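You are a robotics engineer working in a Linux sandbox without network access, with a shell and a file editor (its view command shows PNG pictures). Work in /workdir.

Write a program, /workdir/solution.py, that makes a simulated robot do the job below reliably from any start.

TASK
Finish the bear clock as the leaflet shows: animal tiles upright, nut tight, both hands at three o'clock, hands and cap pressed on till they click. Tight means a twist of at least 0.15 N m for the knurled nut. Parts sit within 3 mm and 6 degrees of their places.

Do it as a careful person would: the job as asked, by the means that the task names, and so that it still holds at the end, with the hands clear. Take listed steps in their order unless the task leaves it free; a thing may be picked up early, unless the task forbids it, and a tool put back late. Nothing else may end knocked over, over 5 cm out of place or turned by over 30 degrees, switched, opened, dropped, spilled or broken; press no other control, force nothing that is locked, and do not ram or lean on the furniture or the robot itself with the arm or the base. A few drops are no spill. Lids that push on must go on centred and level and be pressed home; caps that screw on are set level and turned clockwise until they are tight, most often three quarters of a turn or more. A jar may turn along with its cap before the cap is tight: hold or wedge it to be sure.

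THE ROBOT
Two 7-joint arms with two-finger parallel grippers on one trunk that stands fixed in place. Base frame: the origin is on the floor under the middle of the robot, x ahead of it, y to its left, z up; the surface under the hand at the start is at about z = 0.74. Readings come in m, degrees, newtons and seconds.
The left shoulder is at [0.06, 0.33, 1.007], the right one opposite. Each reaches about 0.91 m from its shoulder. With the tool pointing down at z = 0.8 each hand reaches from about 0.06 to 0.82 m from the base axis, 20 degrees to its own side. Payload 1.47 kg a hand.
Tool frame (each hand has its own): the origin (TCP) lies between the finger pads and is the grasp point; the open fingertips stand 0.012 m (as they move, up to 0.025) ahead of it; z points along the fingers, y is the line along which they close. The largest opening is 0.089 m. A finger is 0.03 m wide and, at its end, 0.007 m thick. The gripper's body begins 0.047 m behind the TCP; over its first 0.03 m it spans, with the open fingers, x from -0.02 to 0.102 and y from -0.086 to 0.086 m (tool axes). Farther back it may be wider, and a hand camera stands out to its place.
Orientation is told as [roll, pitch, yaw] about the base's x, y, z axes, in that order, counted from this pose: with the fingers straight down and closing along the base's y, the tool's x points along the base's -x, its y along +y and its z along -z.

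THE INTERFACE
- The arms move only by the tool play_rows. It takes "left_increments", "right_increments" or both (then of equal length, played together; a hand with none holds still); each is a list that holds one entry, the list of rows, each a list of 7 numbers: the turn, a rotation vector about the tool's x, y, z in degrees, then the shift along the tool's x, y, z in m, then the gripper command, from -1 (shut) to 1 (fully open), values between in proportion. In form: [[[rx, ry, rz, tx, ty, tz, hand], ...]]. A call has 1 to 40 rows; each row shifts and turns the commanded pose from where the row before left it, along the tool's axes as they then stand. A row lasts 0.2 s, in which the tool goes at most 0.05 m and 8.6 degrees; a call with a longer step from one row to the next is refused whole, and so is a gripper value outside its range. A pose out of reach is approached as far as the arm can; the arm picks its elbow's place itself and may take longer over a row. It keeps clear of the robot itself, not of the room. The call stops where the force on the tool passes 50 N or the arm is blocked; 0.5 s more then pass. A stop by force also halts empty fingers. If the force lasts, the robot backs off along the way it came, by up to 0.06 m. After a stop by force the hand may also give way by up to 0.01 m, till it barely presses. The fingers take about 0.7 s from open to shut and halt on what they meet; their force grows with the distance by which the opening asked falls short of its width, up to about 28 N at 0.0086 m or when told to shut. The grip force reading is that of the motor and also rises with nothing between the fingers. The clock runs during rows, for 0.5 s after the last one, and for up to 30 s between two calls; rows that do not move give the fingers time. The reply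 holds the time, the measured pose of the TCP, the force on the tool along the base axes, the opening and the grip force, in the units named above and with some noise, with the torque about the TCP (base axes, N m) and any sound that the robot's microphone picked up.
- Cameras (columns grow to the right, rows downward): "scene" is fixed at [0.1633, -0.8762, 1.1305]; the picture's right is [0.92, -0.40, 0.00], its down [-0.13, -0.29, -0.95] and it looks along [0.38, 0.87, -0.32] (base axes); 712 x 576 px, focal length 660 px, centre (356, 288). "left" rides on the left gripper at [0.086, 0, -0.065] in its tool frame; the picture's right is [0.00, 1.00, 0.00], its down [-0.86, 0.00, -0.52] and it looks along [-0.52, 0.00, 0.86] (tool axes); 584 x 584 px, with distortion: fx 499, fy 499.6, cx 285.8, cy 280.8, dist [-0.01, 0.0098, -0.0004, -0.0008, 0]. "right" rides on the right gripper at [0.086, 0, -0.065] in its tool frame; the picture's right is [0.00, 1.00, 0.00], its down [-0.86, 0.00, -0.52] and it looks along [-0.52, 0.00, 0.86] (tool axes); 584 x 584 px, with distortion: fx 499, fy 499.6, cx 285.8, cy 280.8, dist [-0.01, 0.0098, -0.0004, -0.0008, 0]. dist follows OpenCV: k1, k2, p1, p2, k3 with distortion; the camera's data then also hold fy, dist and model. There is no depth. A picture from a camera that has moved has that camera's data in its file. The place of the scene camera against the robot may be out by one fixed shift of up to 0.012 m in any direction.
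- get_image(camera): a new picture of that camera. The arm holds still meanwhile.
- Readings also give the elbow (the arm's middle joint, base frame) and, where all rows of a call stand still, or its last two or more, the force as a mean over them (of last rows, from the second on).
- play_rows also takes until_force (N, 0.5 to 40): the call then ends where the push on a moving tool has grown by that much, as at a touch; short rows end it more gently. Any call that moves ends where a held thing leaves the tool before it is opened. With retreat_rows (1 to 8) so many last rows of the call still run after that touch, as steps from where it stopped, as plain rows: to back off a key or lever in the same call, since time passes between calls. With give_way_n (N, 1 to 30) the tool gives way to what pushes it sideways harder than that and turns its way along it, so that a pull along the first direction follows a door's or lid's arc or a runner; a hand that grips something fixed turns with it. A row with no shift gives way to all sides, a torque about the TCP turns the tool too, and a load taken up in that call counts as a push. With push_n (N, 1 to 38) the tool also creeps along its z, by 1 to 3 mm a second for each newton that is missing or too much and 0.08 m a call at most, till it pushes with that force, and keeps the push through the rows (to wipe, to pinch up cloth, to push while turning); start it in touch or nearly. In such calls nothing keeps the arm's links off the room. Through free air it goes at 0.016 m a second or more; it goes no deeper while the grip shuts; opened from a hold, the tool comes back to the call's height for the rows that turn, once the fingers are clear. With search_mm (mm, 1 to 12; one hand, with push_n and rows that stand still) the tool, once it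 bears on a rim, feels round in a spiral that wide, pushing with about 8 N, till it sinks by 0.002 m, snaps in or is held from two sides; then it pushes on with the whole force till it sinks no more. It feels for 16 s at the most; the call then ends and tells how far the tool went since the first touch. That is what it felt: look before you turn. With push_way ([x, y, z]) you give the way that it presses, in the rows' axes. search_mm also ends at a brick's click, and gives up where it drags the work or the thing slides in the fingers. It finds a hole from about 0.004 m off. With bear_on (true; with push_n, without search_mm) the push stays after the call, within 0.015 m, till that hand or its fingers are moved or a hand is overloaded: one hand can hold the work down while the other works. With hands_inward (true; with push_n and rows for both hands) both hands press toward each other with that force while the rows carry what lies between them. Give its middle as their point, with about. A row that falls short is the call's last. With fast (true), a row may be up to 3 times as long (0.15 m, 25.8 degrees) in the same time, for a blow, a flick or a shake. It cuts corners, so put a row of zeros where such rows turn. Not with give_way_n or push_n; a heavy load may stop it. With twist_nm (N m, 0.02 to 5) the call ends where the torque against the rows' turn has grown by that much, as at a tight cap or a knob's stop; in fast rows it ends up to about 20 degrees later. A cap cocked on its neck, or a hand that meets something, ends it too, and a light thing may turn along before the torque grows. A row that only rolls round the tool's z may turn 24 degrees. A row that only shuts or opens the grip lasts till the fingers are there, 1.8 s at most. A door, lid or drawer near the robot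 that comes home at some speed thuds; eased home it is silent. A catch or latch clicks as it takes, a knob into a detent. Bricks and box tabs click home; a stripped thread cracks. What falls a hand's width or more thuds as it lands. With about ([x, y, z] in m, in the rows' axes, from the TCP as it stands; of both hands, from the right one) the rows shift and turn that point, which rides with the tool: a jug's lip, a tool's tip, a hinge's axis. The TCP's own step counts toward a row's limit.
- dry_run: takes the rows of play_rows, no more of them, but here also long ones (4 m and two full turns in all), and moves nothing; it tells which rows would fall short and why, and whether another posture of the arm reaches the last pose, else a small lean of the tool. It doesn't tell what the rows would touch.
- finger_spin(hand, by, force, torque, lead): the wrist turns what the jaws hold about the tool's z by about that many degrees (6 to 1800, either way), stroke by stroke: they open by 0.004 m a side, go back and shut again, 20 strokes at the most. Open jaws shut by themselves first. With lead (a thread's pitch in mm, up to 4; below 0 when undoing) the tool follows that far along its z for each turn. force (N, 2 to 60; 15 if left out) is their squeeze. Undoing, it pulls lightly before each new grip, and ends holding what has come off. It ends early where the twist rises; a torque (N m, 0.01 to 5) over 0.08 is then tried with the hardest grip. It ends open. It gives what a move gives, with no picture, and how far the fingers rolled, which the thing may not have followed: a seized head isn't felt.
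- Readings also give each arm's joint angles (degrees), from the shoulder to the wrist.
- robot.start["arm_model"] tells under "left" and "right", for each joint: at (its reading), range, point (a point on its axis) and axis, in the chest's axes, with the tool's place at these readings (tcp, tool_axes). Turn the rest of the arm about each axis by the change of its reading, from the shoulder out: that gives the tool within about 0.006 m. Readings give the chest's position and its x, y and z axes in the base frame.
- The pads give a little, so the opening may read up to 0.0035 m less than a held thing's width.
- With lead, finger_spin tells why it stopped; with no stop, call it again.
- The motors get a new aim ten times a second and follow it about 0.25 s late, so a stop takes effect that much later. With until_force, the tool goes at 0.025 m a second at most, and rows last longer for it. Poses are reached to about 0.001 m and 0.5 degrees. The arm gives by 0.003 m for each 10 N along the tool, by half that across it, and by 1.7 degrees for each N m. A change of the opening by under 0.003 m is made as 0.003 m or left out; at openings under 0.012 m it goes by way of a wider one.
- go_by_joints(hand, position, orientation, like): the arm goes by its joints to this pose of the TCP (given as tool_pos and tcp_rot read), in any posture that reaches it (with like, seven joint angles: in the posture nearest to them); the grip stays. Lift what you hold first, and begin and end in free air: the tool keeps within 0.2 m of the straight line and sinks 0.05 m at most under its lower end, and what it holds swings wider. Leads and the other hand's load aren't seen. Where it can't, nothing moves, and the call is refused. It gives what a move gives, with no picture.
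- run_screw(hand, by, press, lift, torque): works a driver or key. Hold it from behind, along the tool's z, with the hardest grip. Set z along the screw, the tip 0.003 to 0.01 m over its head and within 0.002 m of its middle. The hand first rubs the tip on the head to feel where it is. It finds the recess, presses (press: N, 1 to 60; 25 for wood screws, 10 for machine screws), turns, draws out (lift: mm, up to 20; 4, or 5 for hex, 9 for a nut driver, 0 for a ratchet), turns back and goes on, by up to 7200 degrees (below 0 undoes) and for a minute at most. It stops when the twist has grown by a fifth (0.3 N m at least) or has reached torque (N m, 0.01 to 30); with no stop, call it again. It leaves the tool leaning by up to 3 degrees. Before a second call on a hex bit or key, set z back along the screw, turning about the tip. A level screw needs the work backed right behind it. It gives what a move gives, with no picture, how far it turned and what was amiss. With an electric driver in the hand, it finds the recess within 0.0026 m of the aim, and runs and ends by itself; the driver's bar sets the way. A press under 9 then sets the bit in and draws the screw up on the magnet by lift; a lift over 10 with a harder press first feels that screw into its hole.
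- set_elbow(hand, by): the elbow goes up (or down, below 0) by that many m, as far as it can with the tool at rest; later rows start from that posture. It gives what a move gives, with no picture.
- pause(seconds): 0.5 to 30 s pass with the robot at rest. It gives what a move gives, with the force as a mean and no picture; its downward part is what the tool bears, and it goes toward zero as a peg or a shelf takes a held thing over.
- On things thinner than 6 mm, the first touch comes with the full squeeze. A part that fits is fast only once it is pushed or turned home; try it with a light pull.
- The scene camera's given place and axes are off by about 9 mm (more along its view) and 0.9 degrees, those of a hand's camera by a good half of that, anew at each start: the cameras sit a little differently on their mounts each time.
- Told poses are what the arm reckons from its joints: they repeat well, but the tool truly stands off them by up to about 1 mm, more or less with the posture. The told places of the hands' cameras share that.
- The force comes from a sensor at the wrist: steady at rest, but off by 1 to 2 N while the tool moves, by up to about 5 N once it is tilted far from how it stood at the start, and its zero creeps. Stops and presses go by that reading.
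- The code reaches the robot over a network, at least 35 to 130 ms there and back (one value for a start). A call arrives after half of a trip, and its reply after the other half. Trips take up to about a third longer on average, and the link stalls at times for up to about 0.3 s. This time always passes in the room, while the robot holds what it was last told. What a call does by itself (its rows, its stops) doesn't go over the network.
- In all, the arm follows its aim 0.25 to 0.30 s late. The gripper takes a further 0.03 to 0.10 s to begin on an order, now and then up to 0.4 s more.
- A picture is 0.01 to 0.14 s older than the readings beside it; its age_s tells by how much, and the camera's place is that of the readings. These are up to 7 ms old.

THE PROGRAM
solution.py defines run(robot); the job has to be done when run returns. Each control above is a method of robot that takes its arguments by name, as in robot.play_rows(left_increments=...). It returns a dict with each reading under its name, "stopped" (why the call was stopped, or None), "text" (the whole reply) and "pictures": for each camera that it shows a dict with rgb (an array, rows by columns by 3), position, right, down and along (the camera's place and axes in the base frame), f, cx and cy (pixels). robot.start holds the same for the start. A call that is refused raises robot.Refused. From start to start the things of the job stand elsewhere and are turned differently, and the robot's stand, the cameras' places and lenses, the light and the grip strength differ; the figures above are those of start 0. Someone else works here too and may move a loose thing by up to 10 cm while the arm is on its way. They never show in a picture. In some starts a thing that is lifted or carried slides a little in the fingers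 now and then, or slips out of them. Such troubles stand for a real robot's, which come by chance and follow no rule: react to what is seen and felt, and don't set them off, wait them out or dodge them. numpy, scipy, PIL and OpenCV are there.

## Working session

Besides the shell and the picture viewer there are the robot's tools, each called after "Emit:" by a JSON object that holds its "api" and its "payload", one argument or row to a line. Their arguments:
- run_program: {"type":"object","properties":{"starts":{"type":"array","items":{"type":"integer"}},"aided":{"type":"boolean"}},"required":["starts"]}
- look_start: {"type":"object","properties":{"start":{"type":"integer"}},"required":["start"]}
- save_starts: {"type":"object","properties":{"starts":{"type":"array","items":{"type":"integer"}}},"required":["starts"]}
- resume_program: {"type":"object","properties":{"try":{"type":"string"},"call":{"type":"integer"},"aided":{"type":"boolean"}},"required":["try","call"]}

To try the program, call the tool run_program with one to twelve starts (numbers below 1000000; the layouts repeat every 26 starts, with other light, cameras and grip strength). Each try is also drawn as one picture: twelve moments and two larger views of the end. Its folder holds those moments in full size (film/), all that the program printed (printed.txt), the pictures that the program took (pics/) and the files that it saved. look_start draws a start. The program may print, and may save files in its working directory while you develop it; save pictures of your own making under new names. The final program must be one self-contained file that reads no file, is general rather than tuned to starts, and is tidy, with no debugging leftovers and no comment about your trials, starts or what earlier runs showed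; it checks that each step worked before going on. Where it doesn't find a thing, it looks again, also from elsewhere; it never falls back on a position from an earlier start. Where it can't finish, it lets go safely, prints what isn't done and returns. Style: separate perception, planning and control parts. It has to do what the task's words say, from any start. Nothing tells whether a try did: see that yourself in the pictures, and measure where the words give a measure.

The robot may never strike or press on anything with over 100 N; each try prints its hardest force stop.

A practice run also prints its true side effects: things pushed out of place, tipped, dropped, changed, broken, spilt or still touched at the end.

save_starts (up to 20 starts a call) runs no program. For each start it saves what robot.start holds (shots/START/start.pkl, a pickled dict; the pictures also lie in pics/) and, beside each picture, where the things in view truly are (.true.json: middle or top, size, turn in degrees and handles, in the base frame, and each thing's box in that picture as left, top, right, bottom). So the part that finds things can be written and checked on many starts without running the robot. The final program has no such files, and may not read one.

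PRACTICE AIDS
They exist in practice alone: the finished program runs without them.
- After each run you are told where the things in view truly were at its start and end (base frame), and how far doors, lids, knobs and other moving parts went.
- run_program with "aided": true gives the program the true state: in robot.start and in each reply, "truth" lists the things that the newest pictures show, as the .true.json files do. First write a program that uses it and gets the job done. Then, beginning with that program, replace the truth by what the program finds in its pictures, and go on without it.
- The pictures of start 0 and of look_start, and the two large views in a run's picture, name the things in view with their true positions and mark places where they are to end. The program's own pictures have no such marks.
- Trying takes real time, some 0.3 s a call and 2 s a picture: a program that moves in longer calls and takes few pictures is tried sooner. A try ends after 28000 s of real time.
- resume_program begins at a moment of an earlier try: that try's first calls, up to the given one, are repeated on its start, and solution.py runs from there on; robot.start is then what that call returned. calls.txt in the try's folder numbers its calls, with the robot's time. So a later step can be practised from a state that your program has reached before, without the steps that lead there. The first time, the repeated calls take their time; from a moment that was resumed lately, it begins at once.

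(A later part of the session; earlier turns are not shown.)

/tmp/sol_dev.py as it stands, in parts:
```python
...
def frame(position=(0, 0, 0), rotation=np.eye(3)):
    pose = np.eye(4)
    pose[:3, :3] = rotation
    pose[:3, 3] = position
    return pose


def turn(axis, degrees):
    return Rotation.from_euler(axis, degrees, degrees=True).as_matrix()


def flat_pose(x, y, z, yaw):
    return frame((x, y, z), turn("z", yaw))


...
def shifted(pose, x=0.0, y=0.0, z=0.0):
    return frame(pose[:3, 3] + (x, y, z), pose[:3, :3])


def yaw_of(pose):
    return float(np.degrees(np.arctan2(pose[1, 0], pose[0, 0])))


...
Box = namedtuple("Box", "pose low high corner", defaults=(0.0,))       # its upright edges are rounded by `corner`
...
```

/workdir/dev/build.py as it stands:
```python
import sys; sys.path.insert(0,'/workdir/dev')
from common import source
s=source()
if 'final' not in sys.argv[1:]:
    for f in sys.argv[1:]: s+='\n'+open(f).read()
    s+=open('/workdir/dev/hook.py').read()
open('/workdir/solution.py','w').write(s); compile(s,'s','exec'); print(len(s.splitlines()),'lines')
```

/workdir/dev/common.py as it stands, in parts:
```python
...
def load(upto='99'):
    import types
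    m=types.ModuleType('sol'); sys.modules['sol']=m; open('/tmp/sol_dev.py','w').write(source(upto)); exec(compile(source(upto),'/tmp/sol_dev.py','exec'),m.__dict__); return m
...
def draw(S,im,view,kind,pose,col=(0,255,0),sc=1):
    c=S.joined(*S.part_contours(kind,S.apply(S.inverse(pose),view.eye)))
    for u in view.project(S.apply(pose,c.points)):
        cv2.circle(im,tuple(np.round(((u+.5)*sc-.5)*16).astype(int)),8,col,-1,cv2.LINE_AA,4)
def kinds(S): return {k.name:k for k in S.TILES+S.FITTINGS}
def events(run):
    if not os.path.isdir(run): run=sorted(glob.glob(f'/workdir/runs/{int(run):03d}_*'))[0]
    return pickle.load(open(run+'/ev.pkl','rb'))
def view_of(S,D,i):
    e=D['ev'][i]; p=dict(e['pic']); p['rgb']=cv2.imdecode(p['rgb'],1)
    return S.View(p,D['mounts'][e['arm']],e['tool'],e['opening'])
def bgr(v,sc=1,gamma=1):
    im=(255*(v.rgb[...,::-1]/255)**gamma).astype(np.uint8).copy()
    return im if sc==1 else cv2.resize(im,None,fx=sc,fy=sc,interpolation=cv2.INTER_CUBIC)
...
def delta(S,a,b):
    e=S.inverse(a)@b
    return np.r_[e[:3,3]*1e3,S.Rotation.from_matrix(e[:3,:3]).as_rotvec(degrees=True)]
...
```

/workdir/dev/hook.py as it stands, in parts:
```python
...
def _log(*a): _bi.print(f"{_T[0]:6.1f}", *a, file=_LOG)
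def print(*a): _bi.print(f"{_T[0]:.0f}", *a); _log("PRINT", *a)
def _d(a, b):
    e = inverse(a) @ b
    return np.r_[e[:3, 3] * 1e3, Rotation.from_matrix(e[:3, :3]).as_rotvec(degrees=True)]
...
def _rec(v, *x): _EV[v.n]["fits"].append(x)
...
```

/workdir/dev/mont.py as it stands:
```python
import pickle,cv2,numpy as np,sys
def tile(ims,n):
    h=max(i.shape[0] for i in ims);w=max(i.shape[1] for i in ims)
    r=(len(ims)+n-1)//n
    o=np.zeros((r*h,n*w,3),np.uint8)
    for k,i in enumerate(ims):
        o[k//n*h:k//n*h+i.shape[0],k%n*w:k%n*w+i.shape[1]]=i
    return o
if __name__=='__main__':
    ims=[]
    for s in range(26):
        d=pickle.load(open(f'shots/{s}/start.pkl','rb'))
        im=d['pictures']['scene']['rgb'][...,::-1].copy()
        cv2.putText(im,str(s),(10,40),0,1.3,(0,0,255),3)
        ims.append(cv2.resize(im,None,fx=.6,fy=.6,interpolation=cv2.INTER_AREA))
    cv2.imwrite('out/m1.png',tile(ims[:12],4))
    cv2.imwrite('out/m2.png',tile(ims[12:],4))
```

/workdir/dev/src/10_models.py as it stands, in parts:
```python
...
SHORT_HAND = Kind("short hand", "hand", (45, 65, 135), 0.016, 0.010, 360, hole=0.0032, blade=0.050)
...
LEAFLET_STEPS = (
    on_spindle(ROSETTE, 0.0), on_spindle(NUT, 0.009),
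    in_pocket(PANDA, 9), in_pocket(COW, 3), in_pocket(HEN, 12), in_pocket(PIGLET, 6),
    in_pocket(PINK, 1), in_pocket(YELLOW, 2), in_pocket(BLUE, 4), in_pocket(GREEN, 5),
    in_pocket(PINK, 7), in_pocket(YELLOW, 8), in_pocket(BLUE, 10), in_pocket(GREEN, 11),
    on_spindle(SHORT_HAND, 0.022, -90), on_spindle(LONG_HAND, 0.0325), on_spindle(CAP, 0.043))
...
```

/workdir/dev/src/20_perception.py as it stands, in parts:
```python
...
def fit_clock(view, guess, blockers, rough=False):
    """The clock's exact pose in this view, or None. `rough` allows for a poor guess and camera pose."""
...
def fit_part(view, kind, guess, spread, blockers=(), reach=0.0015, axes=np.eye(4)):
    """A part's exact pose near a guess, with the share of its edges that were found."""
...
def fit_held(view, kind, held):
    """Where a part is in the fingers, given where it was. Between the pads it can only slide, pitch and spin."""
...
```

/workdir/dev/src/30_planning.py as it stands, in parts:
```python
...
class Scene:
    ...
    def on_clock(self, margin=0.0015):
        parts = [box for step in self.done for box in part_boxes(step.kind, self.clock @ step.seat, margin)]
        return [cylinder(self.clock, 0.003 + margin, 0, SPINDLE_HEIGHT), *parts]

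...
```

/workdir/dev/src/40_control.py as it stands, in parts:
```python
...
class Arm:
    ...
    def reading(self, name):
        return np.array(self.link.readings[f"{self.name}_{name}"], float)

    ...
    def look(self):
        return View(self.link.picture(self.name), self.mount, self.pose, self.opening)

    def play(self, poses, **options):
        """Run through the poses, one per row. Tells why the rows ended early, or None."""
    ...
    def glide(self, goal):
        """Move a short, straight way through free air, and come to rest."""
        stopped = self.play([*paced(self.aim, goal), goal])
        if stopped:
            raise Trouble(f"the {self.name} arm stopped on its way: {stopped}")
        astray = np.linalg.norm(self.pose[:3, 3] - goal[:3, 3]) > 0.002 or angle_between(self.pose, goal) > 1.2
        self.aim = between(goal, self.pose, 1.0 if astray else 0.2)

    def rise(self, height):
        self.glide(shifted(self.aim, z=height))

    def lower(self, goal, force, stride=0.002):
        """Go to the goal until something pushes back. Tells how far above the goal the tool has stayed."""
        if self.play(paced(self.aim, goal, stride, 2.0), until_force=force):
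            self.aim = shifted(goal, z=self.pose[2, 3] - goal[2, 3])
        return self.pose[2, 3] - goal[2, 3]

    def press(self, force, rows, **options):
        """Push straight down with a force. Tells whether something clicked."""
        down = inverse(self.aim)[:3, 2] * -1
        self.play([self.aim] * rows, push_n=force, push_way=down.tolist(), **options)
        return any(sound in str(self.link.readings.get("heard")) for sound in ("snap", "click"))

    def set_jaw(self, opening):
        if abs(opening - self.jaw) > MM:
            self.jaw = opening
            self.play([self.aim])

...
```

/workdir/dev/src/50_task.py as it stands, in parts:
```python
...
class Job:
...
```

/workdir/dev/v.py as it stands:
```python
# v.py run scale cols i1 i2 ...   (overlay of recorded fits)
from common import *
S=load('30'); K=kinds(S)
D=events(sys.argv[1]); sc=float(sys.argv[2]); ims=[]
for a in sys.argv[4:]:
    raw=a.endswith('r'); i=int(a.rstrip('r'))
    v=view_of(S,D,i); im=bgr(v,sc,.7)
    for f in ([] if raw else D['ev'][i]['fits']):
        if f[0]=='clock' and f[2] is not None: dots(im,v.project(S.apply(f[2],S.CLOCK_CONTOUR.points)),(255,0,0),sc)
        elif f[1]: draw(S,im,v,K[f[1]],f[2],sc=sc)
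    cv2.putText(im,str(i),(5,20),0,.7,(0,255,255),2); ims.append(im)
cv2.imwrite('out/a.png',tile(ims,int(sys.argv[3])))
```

```bash
cd /workdir; grep -E "SHORT|SEATED|held|PRESSED|PRINT|heard|finger " runs/012_start1/log.txt | cut -c1-200; for s in 0 2 3; do echo == $s; tail -n 28 runs/012_start$s/log.txt | cut -c1-190; done; ls -la --time-style=full-iso runs/012_start*/ev.pkl
```

```text
  73.6    held rosette [ 0.29  0.23 -0.37  0.02 -0.12  0.21] q0.70 0.0s
  80.8    SHORT rosette 0.1 off [-0.08  0.06 -0.14  0.32 -0.08 -0.14] M [0.01 0.06 0.01]
  83.0    SEATED rosette [-0.09  0.34 -0.17  0.4  -0.07 -0.13] 0.78
  94.0    held knurled nut [ 0.05 -0.07  0.33 -0.4  -0.37  0.11] q0.92 0.0s
  99.8    SHORT knurled nut 4.7 off [-0.13  0.   -4.74 -0.12  0.24 -0.13] M [ 0.01 -0.02 -0.01]
 161.7 #59 l finger  {'by': 1800, 'force': 15, 'torque': 0.25, 'lead': 1.25} [584.  108.6 809.9] F [0.4, -0.2, 0.1] Mz 0.0 w 0.038 J [ -12   37   40  102  -30   52 -173] {'fingers rolled': 1010.0, 'st
 222.1 #60 l finger  {'by': 1800, 'force': 15, 'torque': 0.25, 'lead': 1.25} [584.2 108.2 807.4] F [0.4, 0.0, 0.2] Mz 0.0 w 0.038 J [ -13   38   42  103  -33   52 -172] {'fingers rolled': 900.0, 'stro
 257.8 #61 l finger  {'by': 1800, 'force': 15, 'torque': 0.25, 'lead': 1.25} [583.7 108.6 807.2] F [0.2, 0.0, 0.1] Mz 0.01 w 0.0372 J [  4  32  21 104 -16  48 -68] {'fingers rolled': 271.0, 'strokes':
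 260.0    SEATED knurled nut [-0.08 -0.02 -0.12 -0.51 -0.24 10.05] 0.86
 275.3    held panda tile [ 0.17 -1.3   0.61  0.52  0.06  0.03] q0.98 0.0s
 278.4    SHORT panda tile 0.6 off [ 0.27 -0.21 -0.64 -0.16  0.08 -0.05] M [-0.02  0.01  0.02]
 280.7    SEATED panda tile [ 0.1  -0.    0.04  0.59  0.07  0.37] 0.9
 293.7    held cow tile [-0.4  -1.04 -0.34  0.96  0.09  0.24] q0.73 0.0s
 297.3    SHORT cow tile 0.1 off [ 0.3  -0.36 -0.08  0.01 -0.16 -0.24] M [ 0.03 -0.03  0.03]
 299.5    SEATED cow tile [ 0.42 -0.14  0.28  0.39  0.41  0.4 ] 0.79
 310.9    held hen tile [-0.14 -1.16  0.38  0.09 -0.45  0.2 ] q0.97 0.0s
 313.7    SHORT hen tile 0.6 off [-0.08  0.86 -0.59 -0.01 -0.15 -0.24] M [-0.02  0.05  0.03]
 316.7    SEATED hen tile [-0.15 -0.64  0.42  0.25 -0.07 -0.05] 0.89
 330.4    held piglet tile [ 0.24 -1.08  0.39  0.61  0.05 -0.28] q0.74 0.0s
 333.5    SHORT piglet tile 0.5 off [ 0.25 -0.57 -0.51 -0.05 -0.01  0.23] M [-0.04  0.    0.03]
 335.7    SEATED piglet tile [0.43 0.01 0.37 0.47 0.04 0.16] 0.72
 349.2    held pink flower tile [-0.27  0.71  0.52  0.46  0.04 -0.35] q0.74 0.0s
 352.1    SHORT pink flower tile 0.5 off [ 0.48 -0.14 -0.43 -0.21  0.04 -0.17] M [ 0.08 -0.05  0.01]
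 354.4    SEATED pink flower tile [-0.26 -0.83  1.02 -0.33 -0.14  0.44] 0.9
 370.0    held yellow flower tile [-0.32 -0.3  -0.16 -0.02  0.27  0.65] q0.67 0.0s
 372.8    SHORT yellow flower tile -0.3 off [-0.11  0.04  0.35  0.12  0.17  0.05] M [-0.03  0.1   0.02]
 375.0    SEATED yellow flower tile [-0.2   0.1   0.17 -0.17 -0.35 -0.48] 0.9
 388.0    held blue flower tile [ 0.23  0.55 -0.03  1.36  0.09  0.14] q0.71 0.0s
 390.8    SHORT blue flower tile 0.1 off [ 0.03  0.17 -0.09 -0.01  0.26  0.01] M [ 0.17 -0.04  0.  ]
 393.0    SEATED blue flower tile [ 0.09 -0.77 -0.26  0.24 -0.03 -0.16] 0.9
 404.2    held green flower tile [-0.12 -0.38  0.25  0.07 -1.82  0.55] q0.65 0.0s
 407.1    SHORT green flower tile 0.7 off [ 0.31  0.42 -0.69 -0.02 -0.08 -0.11] M [ 0.15 -0.09  0.  ]
 409.4    SEATED green flower tile [-0.2  -0.58 -0.07  0.21 -0.69 -0.03] 0.77
 422.9    held pink flower tile [ 0.28 -0.32  0.85  0.12 -0.05  0.46] q0.91 0.0s
 426.5    SHORT pink flower tile 0.6 off [-0.03 -0.44 -0.56 -0.05 -0.22 -0.15] M [-0.07  0.13  0.03]
 428.8    SEATED pink flower tile [ 0.41  0.4   0.2   0.58 -0.02  0.08] 0.89
 438.5    held yellow flower tile [ 0.3  -1.16  0.08  0.25  0.59  1.02] q0.72 0.0s
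 441.5    SHORT yellow flower tile 0.2 off [-0.01  0.02 -0.19 -0.06 -0.09  0.17] M [-0.03  0.04  0.02]
 443.8    SEATED yellow flower tile [ 0.48  0.32  0.44  0.25 -0.49 -0.6 ] 0.89
 453.8    held blue flower tile [ 0.42 -0.54  1.12  0.76 -0.04  0.67] q0.94 0.0s
 457.0    SHORT blue flower tile 1.0 off [ 0.19 -0.23 -1.03 -0.07 -0.17 -0.08] M [-0.04  0.08  0.03]
 459.2    SEATED blue flower tile [ 0.24  0.04  0.59  0.5  -0.11  0.12] 0.9
 468.1    held green flower tile [-0.4  -1.36  0.49  0.55 -0.11  0.54] q0.91 0.0s
 471.1    SHORT green flower tile 1.5 off [ 0.29 -0.02 -1.51  0.01 -0.15 -0.13] M [-0.04  0.02  0.02]
 473.4    SEATED green flower tile [ 0.55  0.73  0.53  0.65 -0.02 -0.25] 0.85
 488.8    held short hand [ 0.46  0.1  -0.62  0.02  0.21  1.23] q0.97 0.0s
 493.8    SHORT short hand 0.7 off [-0.18  0.17 -0.69  0.12 -0.31 -0.09] M [ 0.17 -0.08  0.02]
 497.5 #255 r play_r 6 {'push_n': 25} [582.8 109.8 817.4] F [-11.0, -7.2, 22.3] Mz -0.01 w 0.016 J [ 42  53  -2  63   2  64 130] {'heard': 'snap'} 
 497.5    PRESSED short hand off [-1.7   0.21  4.    0.12 -0.51 -0.09]
 500.3    SEATED short hand [-0.73 -0.   -0.64  0.06  0.06  0.11] 0.84
 512.2    held long hand [-0.67 -1.32  0.17  0.05 -0.13 -0.27] q0.93 0.0s
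 517.1    SHORT long hand 1.4 off [-0.14  0.15 -1.39  0.05  0.23 -0.06] M [ 0.19 -0.04  0.01]
 520.9 #274 r play_r 6 {'push_n': 25} [585.4 108.1 826.4] F [-8.8, -10.1, 22.1] Mz 0.03 w 0.016 J [40 52  1 63 -1 65 40] {'heard': 'snap'} 
 520.9    PRESSED long hand off [1.47 0.25 4.51 0.15 0.53 0.04]
 523.6    SEATED long hand [-0.16 -0.04  0.06 -0.06 -0.04  0.15] 0.83
 537.3    held cap [ 0.43 -0.06  0.01  0.05 -0.   -0.02] q0.93 0.0s
 540.2    SHORT cap 1.0 off [ 0.09 -0.21 -1.02  0.12  0.15 -0.12] M [-0.02  0.02  0.03]
 542.1 #292 l play_r 6 {'push_n': 15} [583.6 108.1 840.9] F [-7.1, 2.9, 14.3] Mz 0.02 w 0.014 J [ 24  27  -2 103   1  50 -97] {'heard': 'snap'} 
 542.1    PRESSED cap off [ 0.06 -0.07  0.18  0.22  0.15 -0.12]
 544.9    SEATED cap [ 0.02 -0.26  0.39 -0.03  0.01  0.55] 0.98
== 0
  52.2 #30 l go_by_   [ 508.2  385.  1002.1] F [-0.5, 0.4, -0.2] Mz -0.02 w 0.0889 J [ -7 -22   0 144   0  30   0]  
  52.2 #31 picture 13 left pose-aim [ 0.38  0.65 -0.13  0.06  0.1  -0.11]
  52.2    leaflet (array([798.52,  76.95]), -1) 4.3s
  52.2    parts 1.1s ['blue  457.3 -67.9 60 q0.99', 'hen t 508.9 -258.1 -89 q0.87', 'pigle 564.6 -208.9 4 q0.71', 'yello 622.4 -205.1 72 q0.90']
  52.2    parts 1.2s ['yello 622.5 -204.1 71 q0.92', 'green 789.6 -302.1 28 q1.00']
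  52.2    parts 1.2s ['hen t 508.6 -257.8 -89 q0.92', 'pigle 564.4 -208.7 3 q0.74', 'yello 622.1 -204.9 72 q0.91', 'long  600.1 -336.7 173 q0.98', 'short 556.5 -410.0 119 q0.99']
  52.2    parts 0.7s ['pink  442.8 176.8 62 q0.96', 'yello 508.3 255.5 3 q0.93', 'cow t 575.5 173.5 88 q0.94', 'blue  631.4 239.8 80 q0.96', 'roset 409.0 305.5 23 q0.92']
  52.2    parts 0.7s ['blue  631.4 239.5 80 q0.89', 'green 643.5 350.4 41 q0.93', 'panda 712.4 205.6 -28 q0.94', 'knurl 694.3 402.0 18 q0.86', 'cap 852.8 371.5 -0 q0.77']
  52.2    parts 0.7s ['yello 508.4 255.4 3 q0.78', 'blue  631.5 239.8 79 q0.85', 'green 643.6 350.8 41 q0.94', 'roset 409.2 305.8 23 q0.89', 'knurl 694.2 402.3 18 q0.89']
  52.2 PLAN rosette True ('left', array([409.25, 305.79]), 'tilt', 10, 'cost', np.float64(1.26)) 0.1s
  63.8 #32 l play_r 1  [ 508.3  385.  1002. ] F [-0.3, 0.4, -0.4] Mz -0.01 w 0.0508 J [ -7 -22   0 144   0  30   0]  
  67.0 #33 l go_by_   [409.8 307.3 813.5] F [-0.2, 0.4, -0.5] Mz -0.02 w 0.0508 J [  3  -5   5 151 -16  36 112]  
  67.0 #34 picture 14 left pose-aim [-0.5   0.55  0.19  0.08  0.2   0.12]
  67.0    parts 0.6s ['roset 409.2 305.7 23 q0.98']
  69.2 #35 l play_r 2  [409.7 307.5 786.4] F [-0.6, 0.2, -0.1] Mz -0.03 w 0.0508 J [  3   0   4 152 -20  31 114]  
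  70.7 #36 l play_r 4 {'until_force': 5} [409.7 307.3 768.9] F [0.1, 0.3, 0.0] Mz 0.0 w 0.0508 J [  2   3   4 152 -22  28 117]  
  71.9 #37 l play_r 1  [409.4 307.3 768.7] F [-0.1, 0.3, 0.3] Mz 0.0 w 0.0 J [  2   3   4 152 -22  28 117]  
  71.9 PRINT the fingers closed to 0.0000 m on the rosette
  71.9 #38 picture 15 left pose-aim [-0.37  0.23  0.   -0.01  0.1   0.07]
  73.2 #39 l play_r 2  [409.5 306.9 798.8] F [-0.4, 0.2, -0.4] Mz -0.03 w 0.0 J [  3  -2   5 152 -18  33 113]  
  75.1 #40 l play_r 1  [409.6 307.2 798.6] F [-0.2, 0.2, -0.3] Mz -0.02 w 0.0889 J [  3  -2   5 152 -18  33 113]  
  78.2 #41 l go_by_   [413.5 306.7 915. ] F [-0.1, 0.2, -0.1] Mz 0.0 w 0.0889 J [  4 -30   0 158   0  36   0]  
  78.2 #42 picture 16 left pose-aim [ 0.86  0.33  0.35  0.01  0.1  -0.02]
  80.8 #43 l go_by_   [411.8 309.8 914.5] F [-0.1, 0.4, 0.1] Mz -0.03 w 0.0889 J [ 10 -23   0 151 -18  48  78]  
  80.8 #44 picture 17 left pose-aim [ 0.03  0.61  0.65  0.01  0.   -0.02]
  85.0 #45 l go_by_   [410.9 303.9 914.7] F [-0.4, 0.5, -0.3] Mz 0.02 w 0.0889 J [ -1 -24  -2 151  18  48 -78]  
  85.0 #46 picture 18 left pose-aim [ 0.38  0.16  0.53 -0.09 -0.1  -0.02]
  85.0 PRINT Not done: the fingers closed to 0.0000 m on the rosette
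== 2
 106.3 #61 l play_r 27 {'until_force': 4} [632.1  57.2 797.2] F [0.5, 0.3, 0.0] Mz 0.0 w 0.0395 J [ 25  43   1  84   0  53 -87]  
 106.3    SHORT rosette 0.1 off [ 0.3  -0.2  -0.12 -0.2  -0.02  0.07] M [-0.02  0.07  0.  ]
 107.2 #62 l play_r 1  [632.2  57.2 797.2] F [0.3, 0.0, 0.1] Mz 0.0 w 0.05 J [ 25  43   1  84   0  53 -87]  
 108.4 #63 l play_r 3  [632.   57.3 854.1] F [0.1, 0.2, -0.3] Mz 0.0 w 0.05 J [ 24  38   1  82   0  60 -87]  
 108.4 #64 picture 23 left pose-aim [ 0.21 -0.05 -0.91 -0.   -0.02  0.05]
 108.4    clock [ 0.12  0.09 -0.06 -0.06  0.16 -0.01]
 108.4    SEATED rosette [ 0.47 -0.43 -0.1   0.14 -0.   -0.12] 0.83
 108.4 PLAN knurled nut True ('left', array([678.51, 480.95]), 'tilt', 0, 'cost', np.float64(1.28)) 0.0s
 109.6 #65 l play_r 1  [632.1  57.3 854. ] F [0.2, 0.0, -0.4] Mz 0.0 w 0.0347 J [ 24  38   1  82   0  60 -87]  
 111.1 #66 l go_by_   [677.8 481.9 813.5] F [0.1, 0.3, 0.1] Mz 0.0 w 0.0347 J [-14  42   0  82   0  56 -84]  
 111.1 #67 picture 24 left pose-aim [-1.14  0.34 -0.61 -0.1   0.1   0.17]
 111.1    parts 0.6s ['knurl 678.9 481.4 5 q0.94']
 112.8 #68 l play_r 2  [678.6 481.2 786.3] F [0.1, 0.0, -0.1] Mz 0.0 w 0.0347 J [-14  44   0  83   0  52 -83]  
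 114.1 #69 l play_r 4 {'until_force': 5} [679.1 481.3 768.5] F [0.2, -0.3, -0.2] Mz 0.0 w 0.0347 J [-14  46   0  83   0  50 -83]  
 115.1 #70 l play_r 1  [679.1 481.3 768.4] F [0.0, -0.3, -0.1] Mz 0.0 w 0.0241 J [-14  46   0  83   0  50 -83]  
 116.9 #71 l play_r 2  [678.9 481.3 797.2] F [0.4, -0.3, -0.5] Mz -0.01 w 0.0241 J [-14  43   1  83   0  54 -83]  
 118.4 #72 l go_by_   [679.8 186.8 846.8] F [-1.3, -7.7, 1.0] Mz -0.02 w 0.0 J [ 12  39   1  82   0  59 -82]  stopped (left hand): the held thing left the tool; the commanded pose is now the
 118.4 PRINT the left arm stopped on its way: stopped (left hand): the held thing left the tool; the commanded pose is now the measured one
 118.4 #73 picture 25 left pose-aim [0. 0. 0. 0. 0. 0.]
 119.4 #74 l play_r 2  [682.5 201.  875.7] F [-0.1, -0.5, 0.0] Mz 0.0 w 0.0 J [ 11  37   0  80   0  63 -81]  
 120.8 #75 l play_r 1  [682.3 201.3 874.7] F [0.0, 0.0, -0.2] Mz 0.01 w 0.0889 J [ 11  37   0  80   0  63 -81]  
 123.2 #76 l go_by_   [683.1 186.1 914.9] F [0.7, 0.1, -0.3] Mz -0.02 w 0.0889 J [14 25 -1 97  1 43 -1]  
 123.2 #77 picture 26 left pose-aim [ 0.1  -0.06  0.25 -0.2   0.1  -0.01]
 125.7 #78 l go_by_   [682.3 189.2 914.4] F [0.2, -0.1, -0.1] Mz 0.01 w 0.0889 J [ 16  30   0  86 -16  58  72]  
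 125.7 #79 picture 27 left pose-aim [ 0.05  0.19  0.76  0.13 -0.3  -0.11]
 129.3 #80 l go_by_   [680.6 183.2 915.2] F [0.3, 0.0, -0.2] Mz -0.02 w 0.0889 J [  7  30   3  87  14  57 -71]  
 129.3 #81 picture 28 left pose-aim [0.47 0.29 0.04 0.08 0.   0.08]
 129.3 PRINT Not done: the left arm stopped on its way: stopped (left hand): the held thing left the tool; the commanded pose is now the measured one
== 3
  48.9    parts 1.2s ['blue  504.2 -274.9 50 q0.74', 'hen t 575.2 -351.2 -108 q0.77', 'yello 621.6 -287.5 10 q0.75', 'long  691.5 -456.7 -114 q0.97', 'short 427.2 -354.7 -61 q0.97']
  48.9    parts 0.7s ['pink  372.9 90.3 0 q0.93', 'cow t 502.1 129.3 -67 q0.93', 'green 564.0 135.7 27 q0.89', 'yello 668.3 137.1 82 q0.85']
  48.9    parts 0.8s ['panda 728.8 172.0 -169 q0.93', 'blue  763.3 252.6 23 q0.94', 'roset 628.1 397.0 26 q0.89', 'knurl 580.2 268.5 2 q0.91', 'cap 644.9 321.0 1 q0.88']
  48.9    parts 0.7s ['roset 627.7 397.8 26 q0.82', 'knurl 580.0 269.0 2 q0.82', 'cap 644.9 321.6 -0 q0.85']
  48.9 PLAN rosette True ('left', array([627.72, 397.76]), 'tilt', 0, 'cost', np.float64(1.34)) 0.1s
  59.8 #32 l play_r 1  [ 507.5  337.5 1002.1] F [-0.1, -0.1, -0.1] Mz 0.0 w 0.0508 J [ -1 -23   0 145   0  31   0]  
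  62.5 #33 l go_by_   [627.6 397.9 811.4] F [-0.1, -0.1, 0.1] Mz 0.0 w 0.0508 J [-10  30   3 103  -2  47 -92]  
  62.5 #34 picture 14 left pose-aim [-0.15  0.11  0.13 -0.    0.2   0.11]
  62.5    parts 0.6s ['roset 627.6 397.7 26 q0.98', 'cap 644.6 321.6 -0 q0.95']
  64.2 #35 l play_r 2  [627.3 397.8 784.6] F [-0.1, 0.0, 0.1] Mz 0.0 w 0.0508 J [ -8  33   1 104   0  44 -93]  
  65.6 #36 l play_r 4 {'until_force': 5} [627.5 398.1 766.5] F [-0.1, -0.1, 0.1] Mz 0.0 w 0.0508 J [ -8  35   1 104   0  42 -93]  
  66.8 #37 l play_r 1  [627.4 398.1 766.5] F [-0.1, -0.1, 0.2] Mz 0.0 w 0.0396 J [ -8  35   1 104   0  42 -93]  
  67.9 #38 l play_r 2  [627.6 397.6 796.3] F [-0.1, 0.1, 0.0] Mz -0.01 w 0.0396 J [ -8  32   1 103  -1  45 -93]  
  70.4 #39 l go_by_   [633.8 -41.2 869.5] F [-0.2, 0.2, -0.2] Mz -0.01 w 0.0396 J [ 32  50   2  58  -1  71 -79]  
  71.3 #40 l go_by_   [633.4 -40.8 852.3] F [-0.1, 0.1, -0.1] Mz -0.01 w 0.0396 J [ 32  51   2  61  -1  69 -79]  
  71.3 #41 picture 15 left pose-aim [-0.94  0.35 -0.7  -0.1  -0.    0.  ]
  71.3    held rosette [ 0.33  0.21  0.33  0.29 -0.1   0.  ] q0.02 0.0s
  71.3 PRINT the rosette is not seen in the fingers
  71.3 #42 picture 16 left pose-aim [-0.94  0.35 -0.7  -0.1  -0.    0.  ]
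  73.3 #43 l play_r 2  [633.5 -41.5 881.4] F [-0.2, 0.0, -0.3] Mz -0.01 w 0.0396 J [ 32  50   2  57  -1  73 -79]  
  74.5 #44 l play_r 1  [633.5 -41.5 881.4] F [-0.1, 0.0, -0.1] Mz -0.01 w 0.0888 J [ 32  50   2  57  -1  73 -79]  
  77.6 #45 l go_by_   [636.1 -42.  915.6] F [-0.2, -0.1, 0.2] Mz 0.0 w 0.0888 J [33 34  0 83  0 48  0]  
  77.6 #46 picture 17 left pose-aim [-0.16 -0.46 -0.54  0.1   0.1  -0.  ]
  79.9 #47 l go_by_   [637.  -38.7 915.2] F [-0.1, 0.1, -0.1] Mz -0.01 w 0.0888 J [ 37  41   0  70 -15  63  70]  
  79.9 #48 picture 18 left pose-aim [ 0.94 -0.23  0.17 -0.2   0.   -0.  ]
  84.4 #49 l go_by_   [633.2 -43.4 915.2] F [-0.3, 0.1, 0.3] Mz 0.0 w 0.0888 J [ 29  41   1  70  14  64 -69]  
  84.4 #50 picture 19 left pose-aim [-0.56  0.07 -0.24 -0.07 -0.3  -0.1 ]
  84.4 PRINT Not done: the rosette is not seen in the fingers
-rw-r--r-- 1 agent agent  8751601 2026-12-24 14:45:17.634399686 +0000 runs/012_start0/ev.pkl
-rw-r--r-- 1 agent agent 33795282 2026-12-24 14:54:08.787497471 +0000 runs/012_start1/ev.pkl
-rw-r--r-- 1 agent agent 12508249 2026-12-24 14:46:20.385582099 +0000 runs/012_start2/ev.pkl
-rw-r--r-- 1 agent agent  8547787 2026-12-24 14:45:22.626576507 +0000 runs/012_start3/ev.pkl
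```

View /workdir/runs/012_start1/film.png

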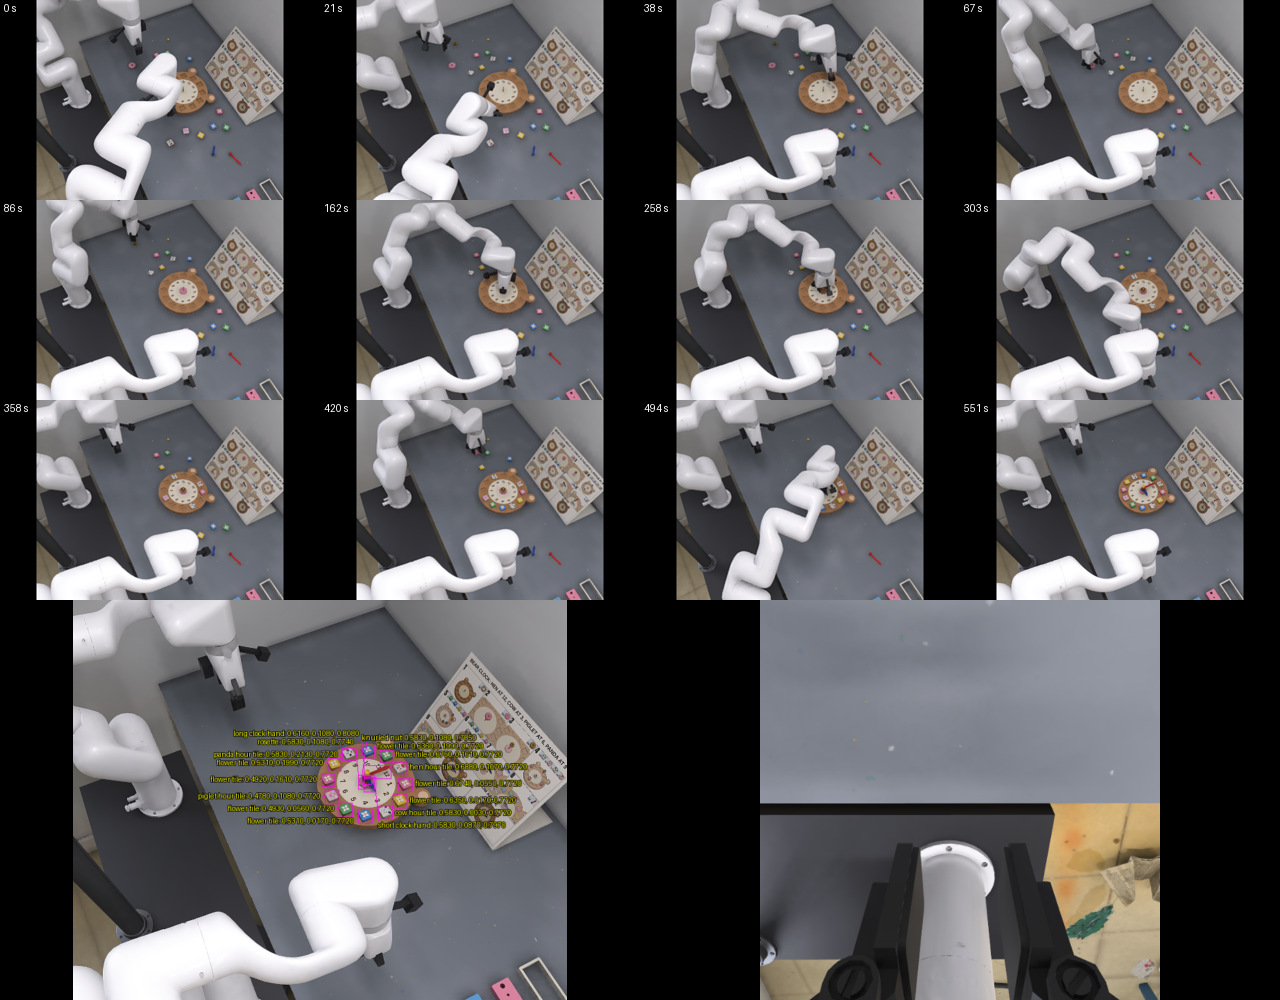

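```bash
cd /workdir; python dev/v.py runs/012_start3 1 3 14 15r 17r; cp out/a.png out/b.png; python dev/v.py runs/012_start2 1 3 25r 26r 27r; python - <<'EOF'
import cv2,numpy as np
cv2.imwrite('/workdir/out/a.png',np.vstack([cv2.imread('/workdir/out/b.png'),cv2.imread('/workdir/out/a.png')]))
EOF
```

```text
(no output)
```

View /workdir/out/a.png

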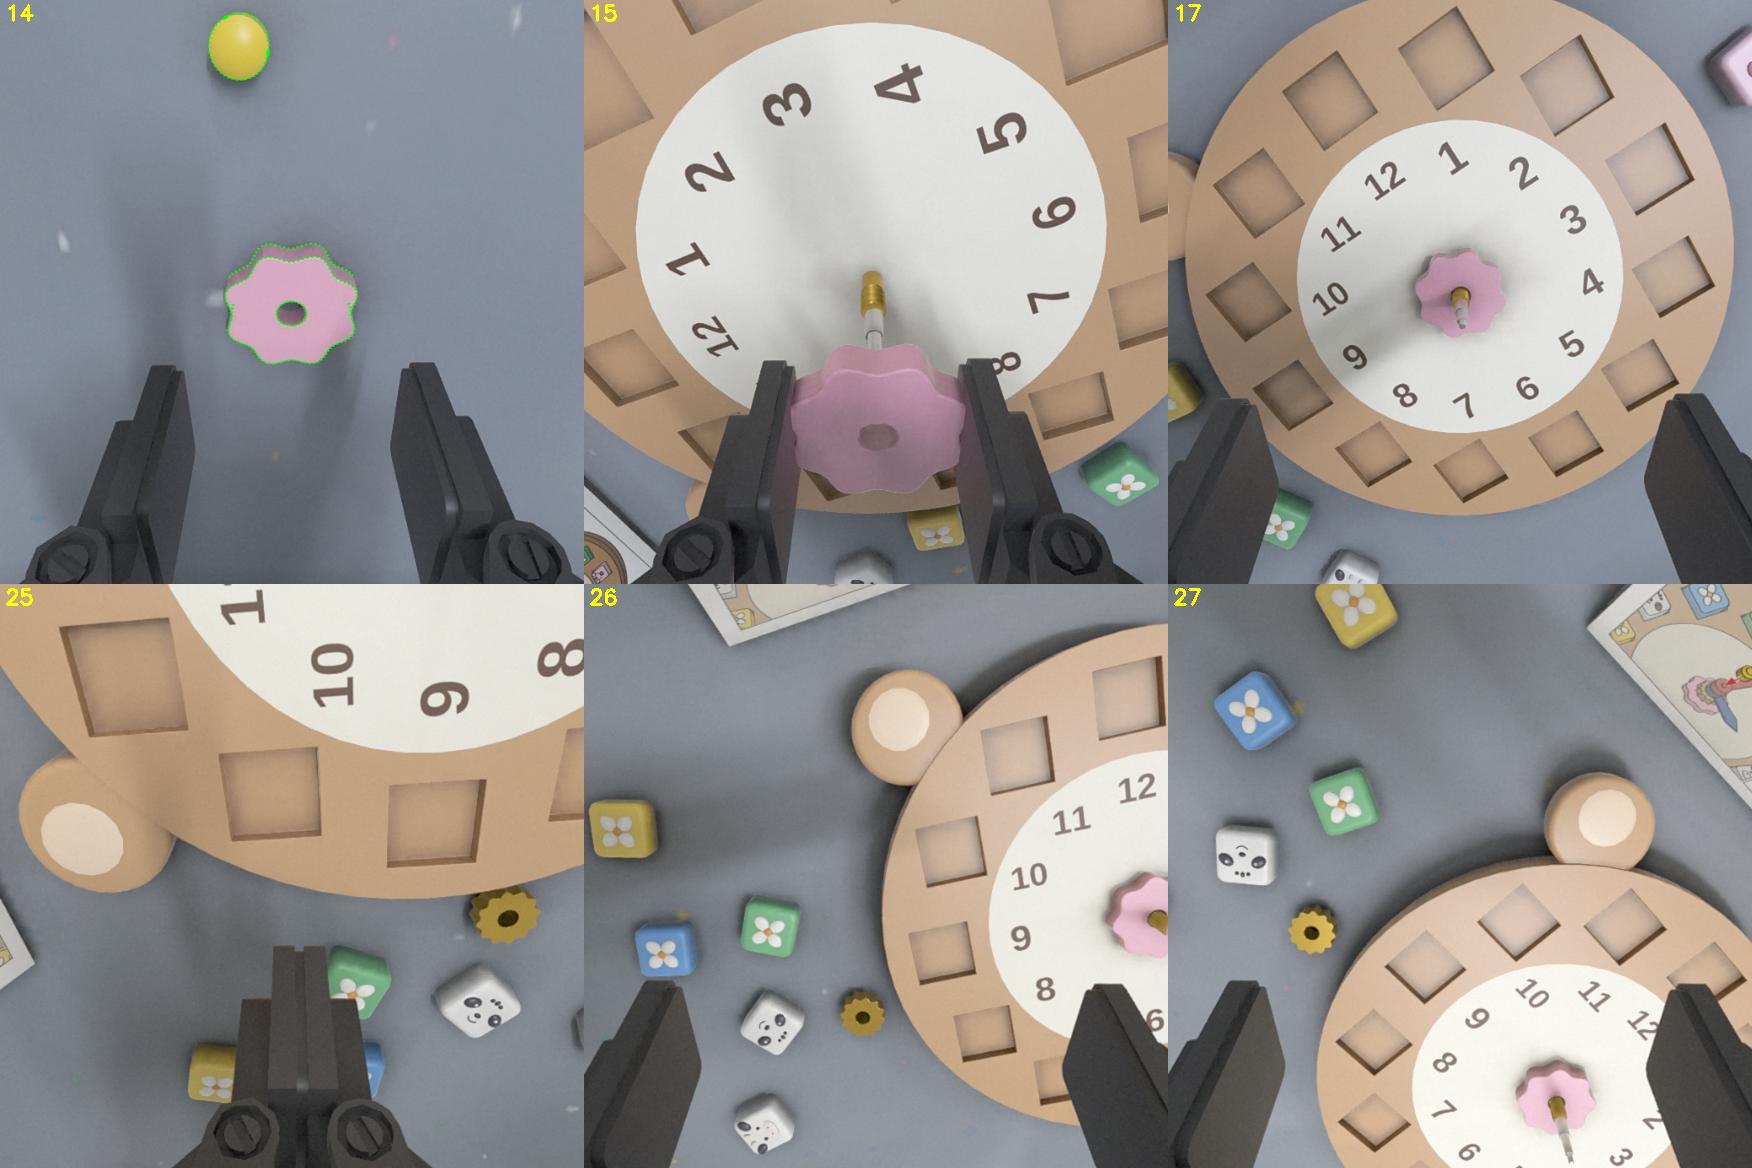

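```bash
cd /workdir; cat > dev/t19.py <<'EOF'
from common import *
S=load('30'); K=kinds(S)
D=events('runs/012_start3'); v=view_of(S,D,15)
f=D['ev'][15]['fits'][0]; held=f[4]; kind=K[f[1]]
best=[]
t=time.time()
for x in np.arange(-12,13,2):
  for z in np.arange(-6,9,2):
    h=S.shifted(held,x=x/1e3,z=z/1e3)
    r=S.fit_held(v,kind,h); best.append((r.quality,x,z,r.pose))
best.sort(key=lambda b:-b[0]); print(time.time()-t)
for b in best[:6]: print(b[:3],(b[3][:3,3]-held[:3,3])*1e3,delta(S,held,b[3]))
print(held[:3,3])
im=bgr(v,2); draw(S,im,v,kind,v.tool@held,(0,0,255),2); draw(S,im,v,kind,v.tool@best[0][3],sc=2); cv2.imwrite('out/a.png',im[600:1100,300:900])
EOF
python dev/t19.py
```

```text
0.6986713409423828
(0.930342435836792, np.int64(0), np.int64(-2)) [-0.67  0.41 -4.17] [-0.12  0.79  4.17  1.1  -0.38  0.04]
(0.9303232431411743, np.int64(0), np.int64(-4)) [-0.47  0.41 -4.35] [-0.2   0.61  4.35  0.96 -0.32  0.07]
(0.9301656484603882, np.int64(-2), np.int64(-4)) [-0.7   0.41 -4.16] [-0.11  0.81  4.16  1.11 -0.39  0.05]
(0.9301638007164001, np.int64(-2), np.int64(-2)) [-0.93  0.41 -3.96] [-0.02  1.03  3.95  1.25 -0.47  0.05]
(0.9159361124038696, np.int64(-2), np.int64(0)) [-1.19  0.4  -3.74] [ 0.09  1.26  3.73  1.42 -0.55  0.01]
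(0.9147891998291016, np.int64(2), np.int64(-4)) [-0.24  0.41 -4.54] [-0.28  0.39  4.54  0.81 -0.25  0.08]
[0.   0.   0.03]
```

View /workdir/out/a.png

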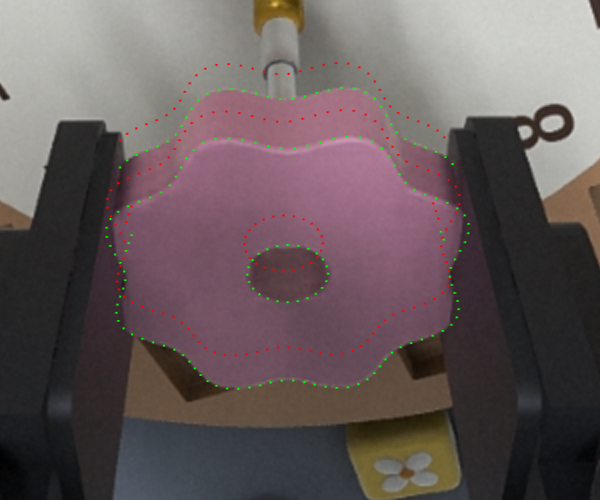

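```bash
cd /workdir; grep -nE "^ *[0-9.]+ #(5[5-9]|6[0-4]|25[0-9]) " runs/012_start1/log.txt | cut -c1-260; cat > dev/x2.py <<'EOF'
def _t(self):
    arm=self.arms[0]
    def roll(total,step,**o):
        a=arm.aim; n=int(abs(total)/step)
        s=arm.play([a@frame(rotation=turn("z",np.sign(total)*step*(k+1))) for k in range(n)],**o)
        _log("   roll",round(_d(a,arm.pose)[5],1),"Mz",arm.reading("moment"),s)
        return s
    def yaw():
        v=arm.look(); c=fit_clock(v,flat_pose(.583,.108,.77,0),[Box(flat_pose(.583,.108,.77,0),(-.022,-.022,0),(.022,.022,.03))],rough=True); _log("   yaw",None if c is None else yaw_of(c))
    arm.mount=MOUNT
    yaw()
    arm.set_jaw(0)
    for k in range(8): roll(-3,1.5)
    yaw()
    for k in range(14): roll(4,2)
    yaw()
Job.run=_t
EOF
python - <<'EOF'
import pickle
D=pickle.load(open('/workdir/runs/012_start1/ev.pkl','rb'))
open('/workdir/dev/x2.py','a').write('MOUNT=np.array(%r)\n'%D['mounts']['left'].tolist())
EOF
python dev/build.py dev/x2.py
```

```text
81:  94.0 #55 l go_by_   [584.3 107.1 853.3] F [0.4, -0.3, 0.2] Mz -0.01 w 0.0248 J [ 22  26   2 102  -1  53 -81]  
82:  94.0 #56 picture 18 left pose-aim [ 0.22 -0.34 -0.11 -0.   -0.3  -0.02]
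85:  95.1 #57 l play_r 2  [583.8 107.2 849.1] F [0.3, -0.4, 0.0] Mz 0.01 w 0.0248 J [ 22  26   2 102  -1  52 -81]  
86:  99.8 #58 l play_r 22 {'until_force': 4} [583.8 107.6 811.6] F [-0.1, -0.3, 0.2] Mz -0.01 w 0.0248 J [ 22  30   2 103  -2  47 -81]  stopped in row 21 (left hand): TOUCHong as t
88: 161.7 #59 l finger  {'by': 1800, 'force': 15, 'torque': 0.25, 'lead': 1.25} [584.  108.6 809.9] F [0.4, -0.2, 0.1] Mz 0.0 w 0.038 J [ -12   37   40  102  -30   52 -173] {'fingers rolled': 1010.0, 'strokes': 7} 
89: 222.1 #60 l finger  {'by': 1800, 'force': 15, 'torque': 0.25, 'lead': 1.25} [584.2 108.2 807.4] F [0.4, 0.0, 0.2] Mz 0.0 w 0.038 J [ -13   38   42  103  -33   52 -172] {'fingers rolled': 900.0, 'strokes': 6} 
90: 257.8 #61 l finger  {'by': 1800, 'force': 15, 'torque': 0.25, 'lead': 1.25} [583.7 108.6 807.2] F [0.2, 0.0, 0.1] Mz 0.01 w 0.0372 J [  4  32  21 104 -16  48 -68] {'fingers rolled': 271.0, 'strokes': 4} the twist at the wrist rose to the torque asked for
91: 258.8 #62 l play_r 1  [583.4 108.7 807.3] F [0.1, -0.1, 0.1] Mz 0.02 w 0.0484 J [  4  32  21 104 -16  48 -68]  
92: 260.0 #63 l play_r 3  [583.3 109.3 853.3] F [0.4, -0.3, -0.4] Mz 0.01 w 0.0484 J [  3  27  23 102 -14  53 -69]  
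93: 260.0 #64 picture 19 left pose-aim [-0.49  0.43 -0.16  0.    0.    0.  ]
367: 488.8 #250 picture 57 right pose-aim [-0.36 -0.08  0.29  0.    0.1  -0.02]
370: 490.0 #251 r play_r 2  [582.9 107.9 850.5] F [-0.5, -1.1, -0.4] Mz 0.01 w 0.016 J [ 41  50  -2  62   2  68 130]  
371: 493.8 #252 r play_r 16 {'until_force': 4} [582.8 108.3 822.1] F [-0.4, 0.3, 2.7] Mz 0.02 w 0.016 J [ 41  52  -2  64   2  64 130]  
373: 493.8 #253 picture 58 right pose-aim [-0.18  0.17 -1.69  0.12 -0.31 -0.09]
374: 495.7 #254 r play_r 6 {'push_n': 15} [583.3 108.8 821.9] F [-6.3, -4.8, 15.1] Mz 0.02 w 0.016 J [ 41  52  -2  63   2  64 130]  
375: 497.5 #255 r play_r 6 {'push_n': 25} [582.8 109.8 817.4] F [-11.0, -7.2, 22.3] Mz -0.01 w 0.016 J [ 42  53  -2  63   2  64 130] {'heard': 'snap'} 
377: 497.5 #256 picture 59 right pose-aim [0. 0. 0. 0. 0. 0.]
378: 499.1 #257 r play_r 1  [583.2 110.4 816.7] F [-0.6, -1.4, -0.2] Mz 0.01 w 0.0268 J [ 42  53  -2  63   2  64 130]  
379: 500.3 #258 r play_r 3  [582.8 108.4 846.6] F [-0.7, -1.3, -0.1] Mz 0.01 w 0.0268 J [ 42  51  -3  62   2  68 130]  
380: 500.3 #259 picture 60 right pose-aim [ 0.  0.  0. -0. -0.  0.]
1553 lines
```

Emit:
{"api": "resume_program", "payload": {
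  "try": "runs/012_start1",
  "call": 61
}}

```text
start 1: the program ran to its end; ended at 282 s after 26 calls; force stops 0; side effects: bc nut is still touched; picture: runs/013_start1/film.png
truly, at the start (base frame, m): cow hour tile middle [0.484, 0.317, 0.747], turned 32.0 degrees; flower tile middle [0.628, -0.138, 0.747], turned -176.0 degrees; flower tile middle [0.569, 0.422, 0.747], turned 0.0 degrees; hen hour tile middle [0.389, -0.123, 0.747], turned -176.0 degrees; flower tile middle [0.557, 0.323, 0.747], turned 7.0 degrees; piglet hour tile middle [0.49, -0.1, 0.747], turned 71.0 degrees; flower tile middle [0.637, 0.409, 0.747], turned -84.0 degrees; flower tile middle [0.546, -0.154, 0.747], turned -57.0 degrees; panda hour tile middle [0.647, 0.353, 0.747], turned 52.0 degrees; flower tile middle [0.703, -0.077, 0.747], turned 158.0 degrees; flower tile middle [0.735, 0.308, 0.747], turned 139.0 degrees; flower tile middle [0.684, -0.173, 0.747], turned -143.0 degrees; rosette middle [0.407, 0.416, 0.744], turned 46.0 degrees; short clock hand middle [0.564, -0.249, 0.745], turned 50.0 degrees; long clock hand middle [0.635, -0.333, 0.745], turned -166.0 degrees; centre cap middle [0.693, 0.508, 0.746], turned -107.0 degrees
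truly, at the end (base frame, m): cow hour tile middle [0.484, 0.317, 0.747], turned 32.0 degrees; flower tile middle [0.628, -0.138, 0.747], turned -176.0 degrees; flower tile middle [0.569, 0.422, 0.747], turned 0.0 degrees; flower tile middle [0.557, 0.323, 0.747], turned 7.0 degrees; piglet hour tile middle [0.49, -0.1, 0.747], turned 71.0 degrees; flower tile middle [0.546, -0.154, 0.747], turned -57.0 degrees; flower tile middle [0.703, -0.077, 0.747], turned 158.0 degrees; flower tile middle [0.684, -0.173, 0.747], turned -143.0 degrees; rosette middle [0.583, 0.108, 0.774], turned 0.0 degrees; knurled nut middle [0.583, 0.108, 0.785], turned -91.0 degrees; short clock hand middle [0.564, -0.249, 0.745], turned 50.0 degrees; long clock hand middle [0.635, -0.333, 0.745], turned -166.0 degrees; bear clock face middle [0.586, 0.108, 0.779], turned -90.0 degrees; leaflet middle [0.881, 0.005, 0.873], turned -90.0 degrees; lower mould half middle [0.523, -0.572, 0.751], turned -90.0 degrees
sim time 281.8 calls 26
```

```bash
cd /workdir; grep -E "roll|yaw|Trace|Error" runs/013*/log.txt | cut -c1-150
```

```text
   0.0    yaw 0.22993656639858676
 260.2    roll -2.8 Mz [ 0.07 -0.11 -0.25] None
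 261.2    roll -3.1 Mz [-0.02  0.23 -0.08] None
 262.2    roll -2.9 Mz [ 0.    0.25 -0.09] None
 263.2    roll -2.7 Mz [-0.01  0.03 -0.15] None
 264.3    roll -3.0 Mz [ 0.05  0.06 -0.11] None
 265.3    roll -3.0 Mz [ 0.02  0.08 -0.07] None
 266.3    roll -3.0 Mz [ 0.    0.06 -0.05] None
 267.3    roll -3.0 Mz [ 0.04  0.06 -0.03] None
 267.3    yaw 0.301869573151316
 268.5    roll 3.6 Mz [0.03 0.01 0.08] None
 269.5    roll 3.7 Mz [0.04 0.08 0.12] None
 270.5    roll 3.4 Mz [-0.01  0.11  0.17] None
 271.6    roll 3.4 Mz [0.05 0.04 0.21] None
 272.6    roll 3.3 Mz [ 0.01 -0.06  0.2 ] None
 273.6    roll 3.4 Mz [-0.03  0.14  0.27] None
 274.6    roll 3.0 Mz [-0.09 -0.06  0.26] None
 275.6    roll 3.0 Mz [-0.1  -0.01  0.36] None
 276.7    roll 2.9 Mz [0.01 0.1  0.45] None
 277.7    roll 3.0 Mz [-0.16 -0.09  0.4 ] None
 278.7    roll 3.2 Mz [-0.08  0.02  0.37] None
 279.7    roll 3.1 Mz [0.08 0.03 0.26] None
 280.8    roll 3.2 Mz [-0.02  0.04  0.31] None
 281.8    roll 3.5 Mz [-0.07 -0.17  0.24] None
 281.8    yaw 0.21412938712882698
```

```bash
cd /workdir; cat > dev/x2.py <<'EOF'
def _t(self):
    arm=self.arms[1]; arm.mount=MOUNT; kind=SHORT_HAND
    self.scene.clock=flat_pose(.583,.108,.77,0.2); self.scene.done=list(LEAFLET_STEPS[:15]); step=LEAFLET_STEPS[14]
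    def check():
        view = arm.look()
        clock = fit_clock(view, self.scene.clock, self.scene.on_clock())
        part = fit_part(view, kind, clock @ step.seat, (2, 2, 2, 1, 1, 8))
        _rec(view, "part", kind.name, part.pose, part.quality)
        _log("   SEATED", kind.name, _d(clock @ step.seat, part.pose), round(part.quality, 2))
    arm.jaw=0; a=arm.aim
    arm.press(12,4)
    arm.set_jaw(.027)
    arm.glide(shifted(a,z=.03)); check()
    arm.set_jaw(.008)
    arm.glide(shifted(a,z=.012)); arm.look()
    arm.lower(shifted(a,z=.002),3); arm.look()
    for f in (15,22,28,34): arm.press(f,4)
    arm.look()
    arm.glide(shifted(a,z=.03)); arm.set_jaw(.027); check()
    arm.glide(a); arm.set_jaw(0)
    for k in range(4): arm.play([arm.aim@frame(rotation=turn("z",2))]*2)
    arm.set_jaw(.027); arm.rise(.03); check()
Job.run=_t
EOF
python - <<'EOF'
import pickle
D=pickle.load(open('/workdir/runs/012_start1/ev.pkl','rb'))
open('/workdir/dev/x2.py','a').write('MOUNT=np.array(%r)\n'%D['mounts']['right'].tolist())
EOF
python dev/build.py dev/x2.py
```

```text
1559 lines
```

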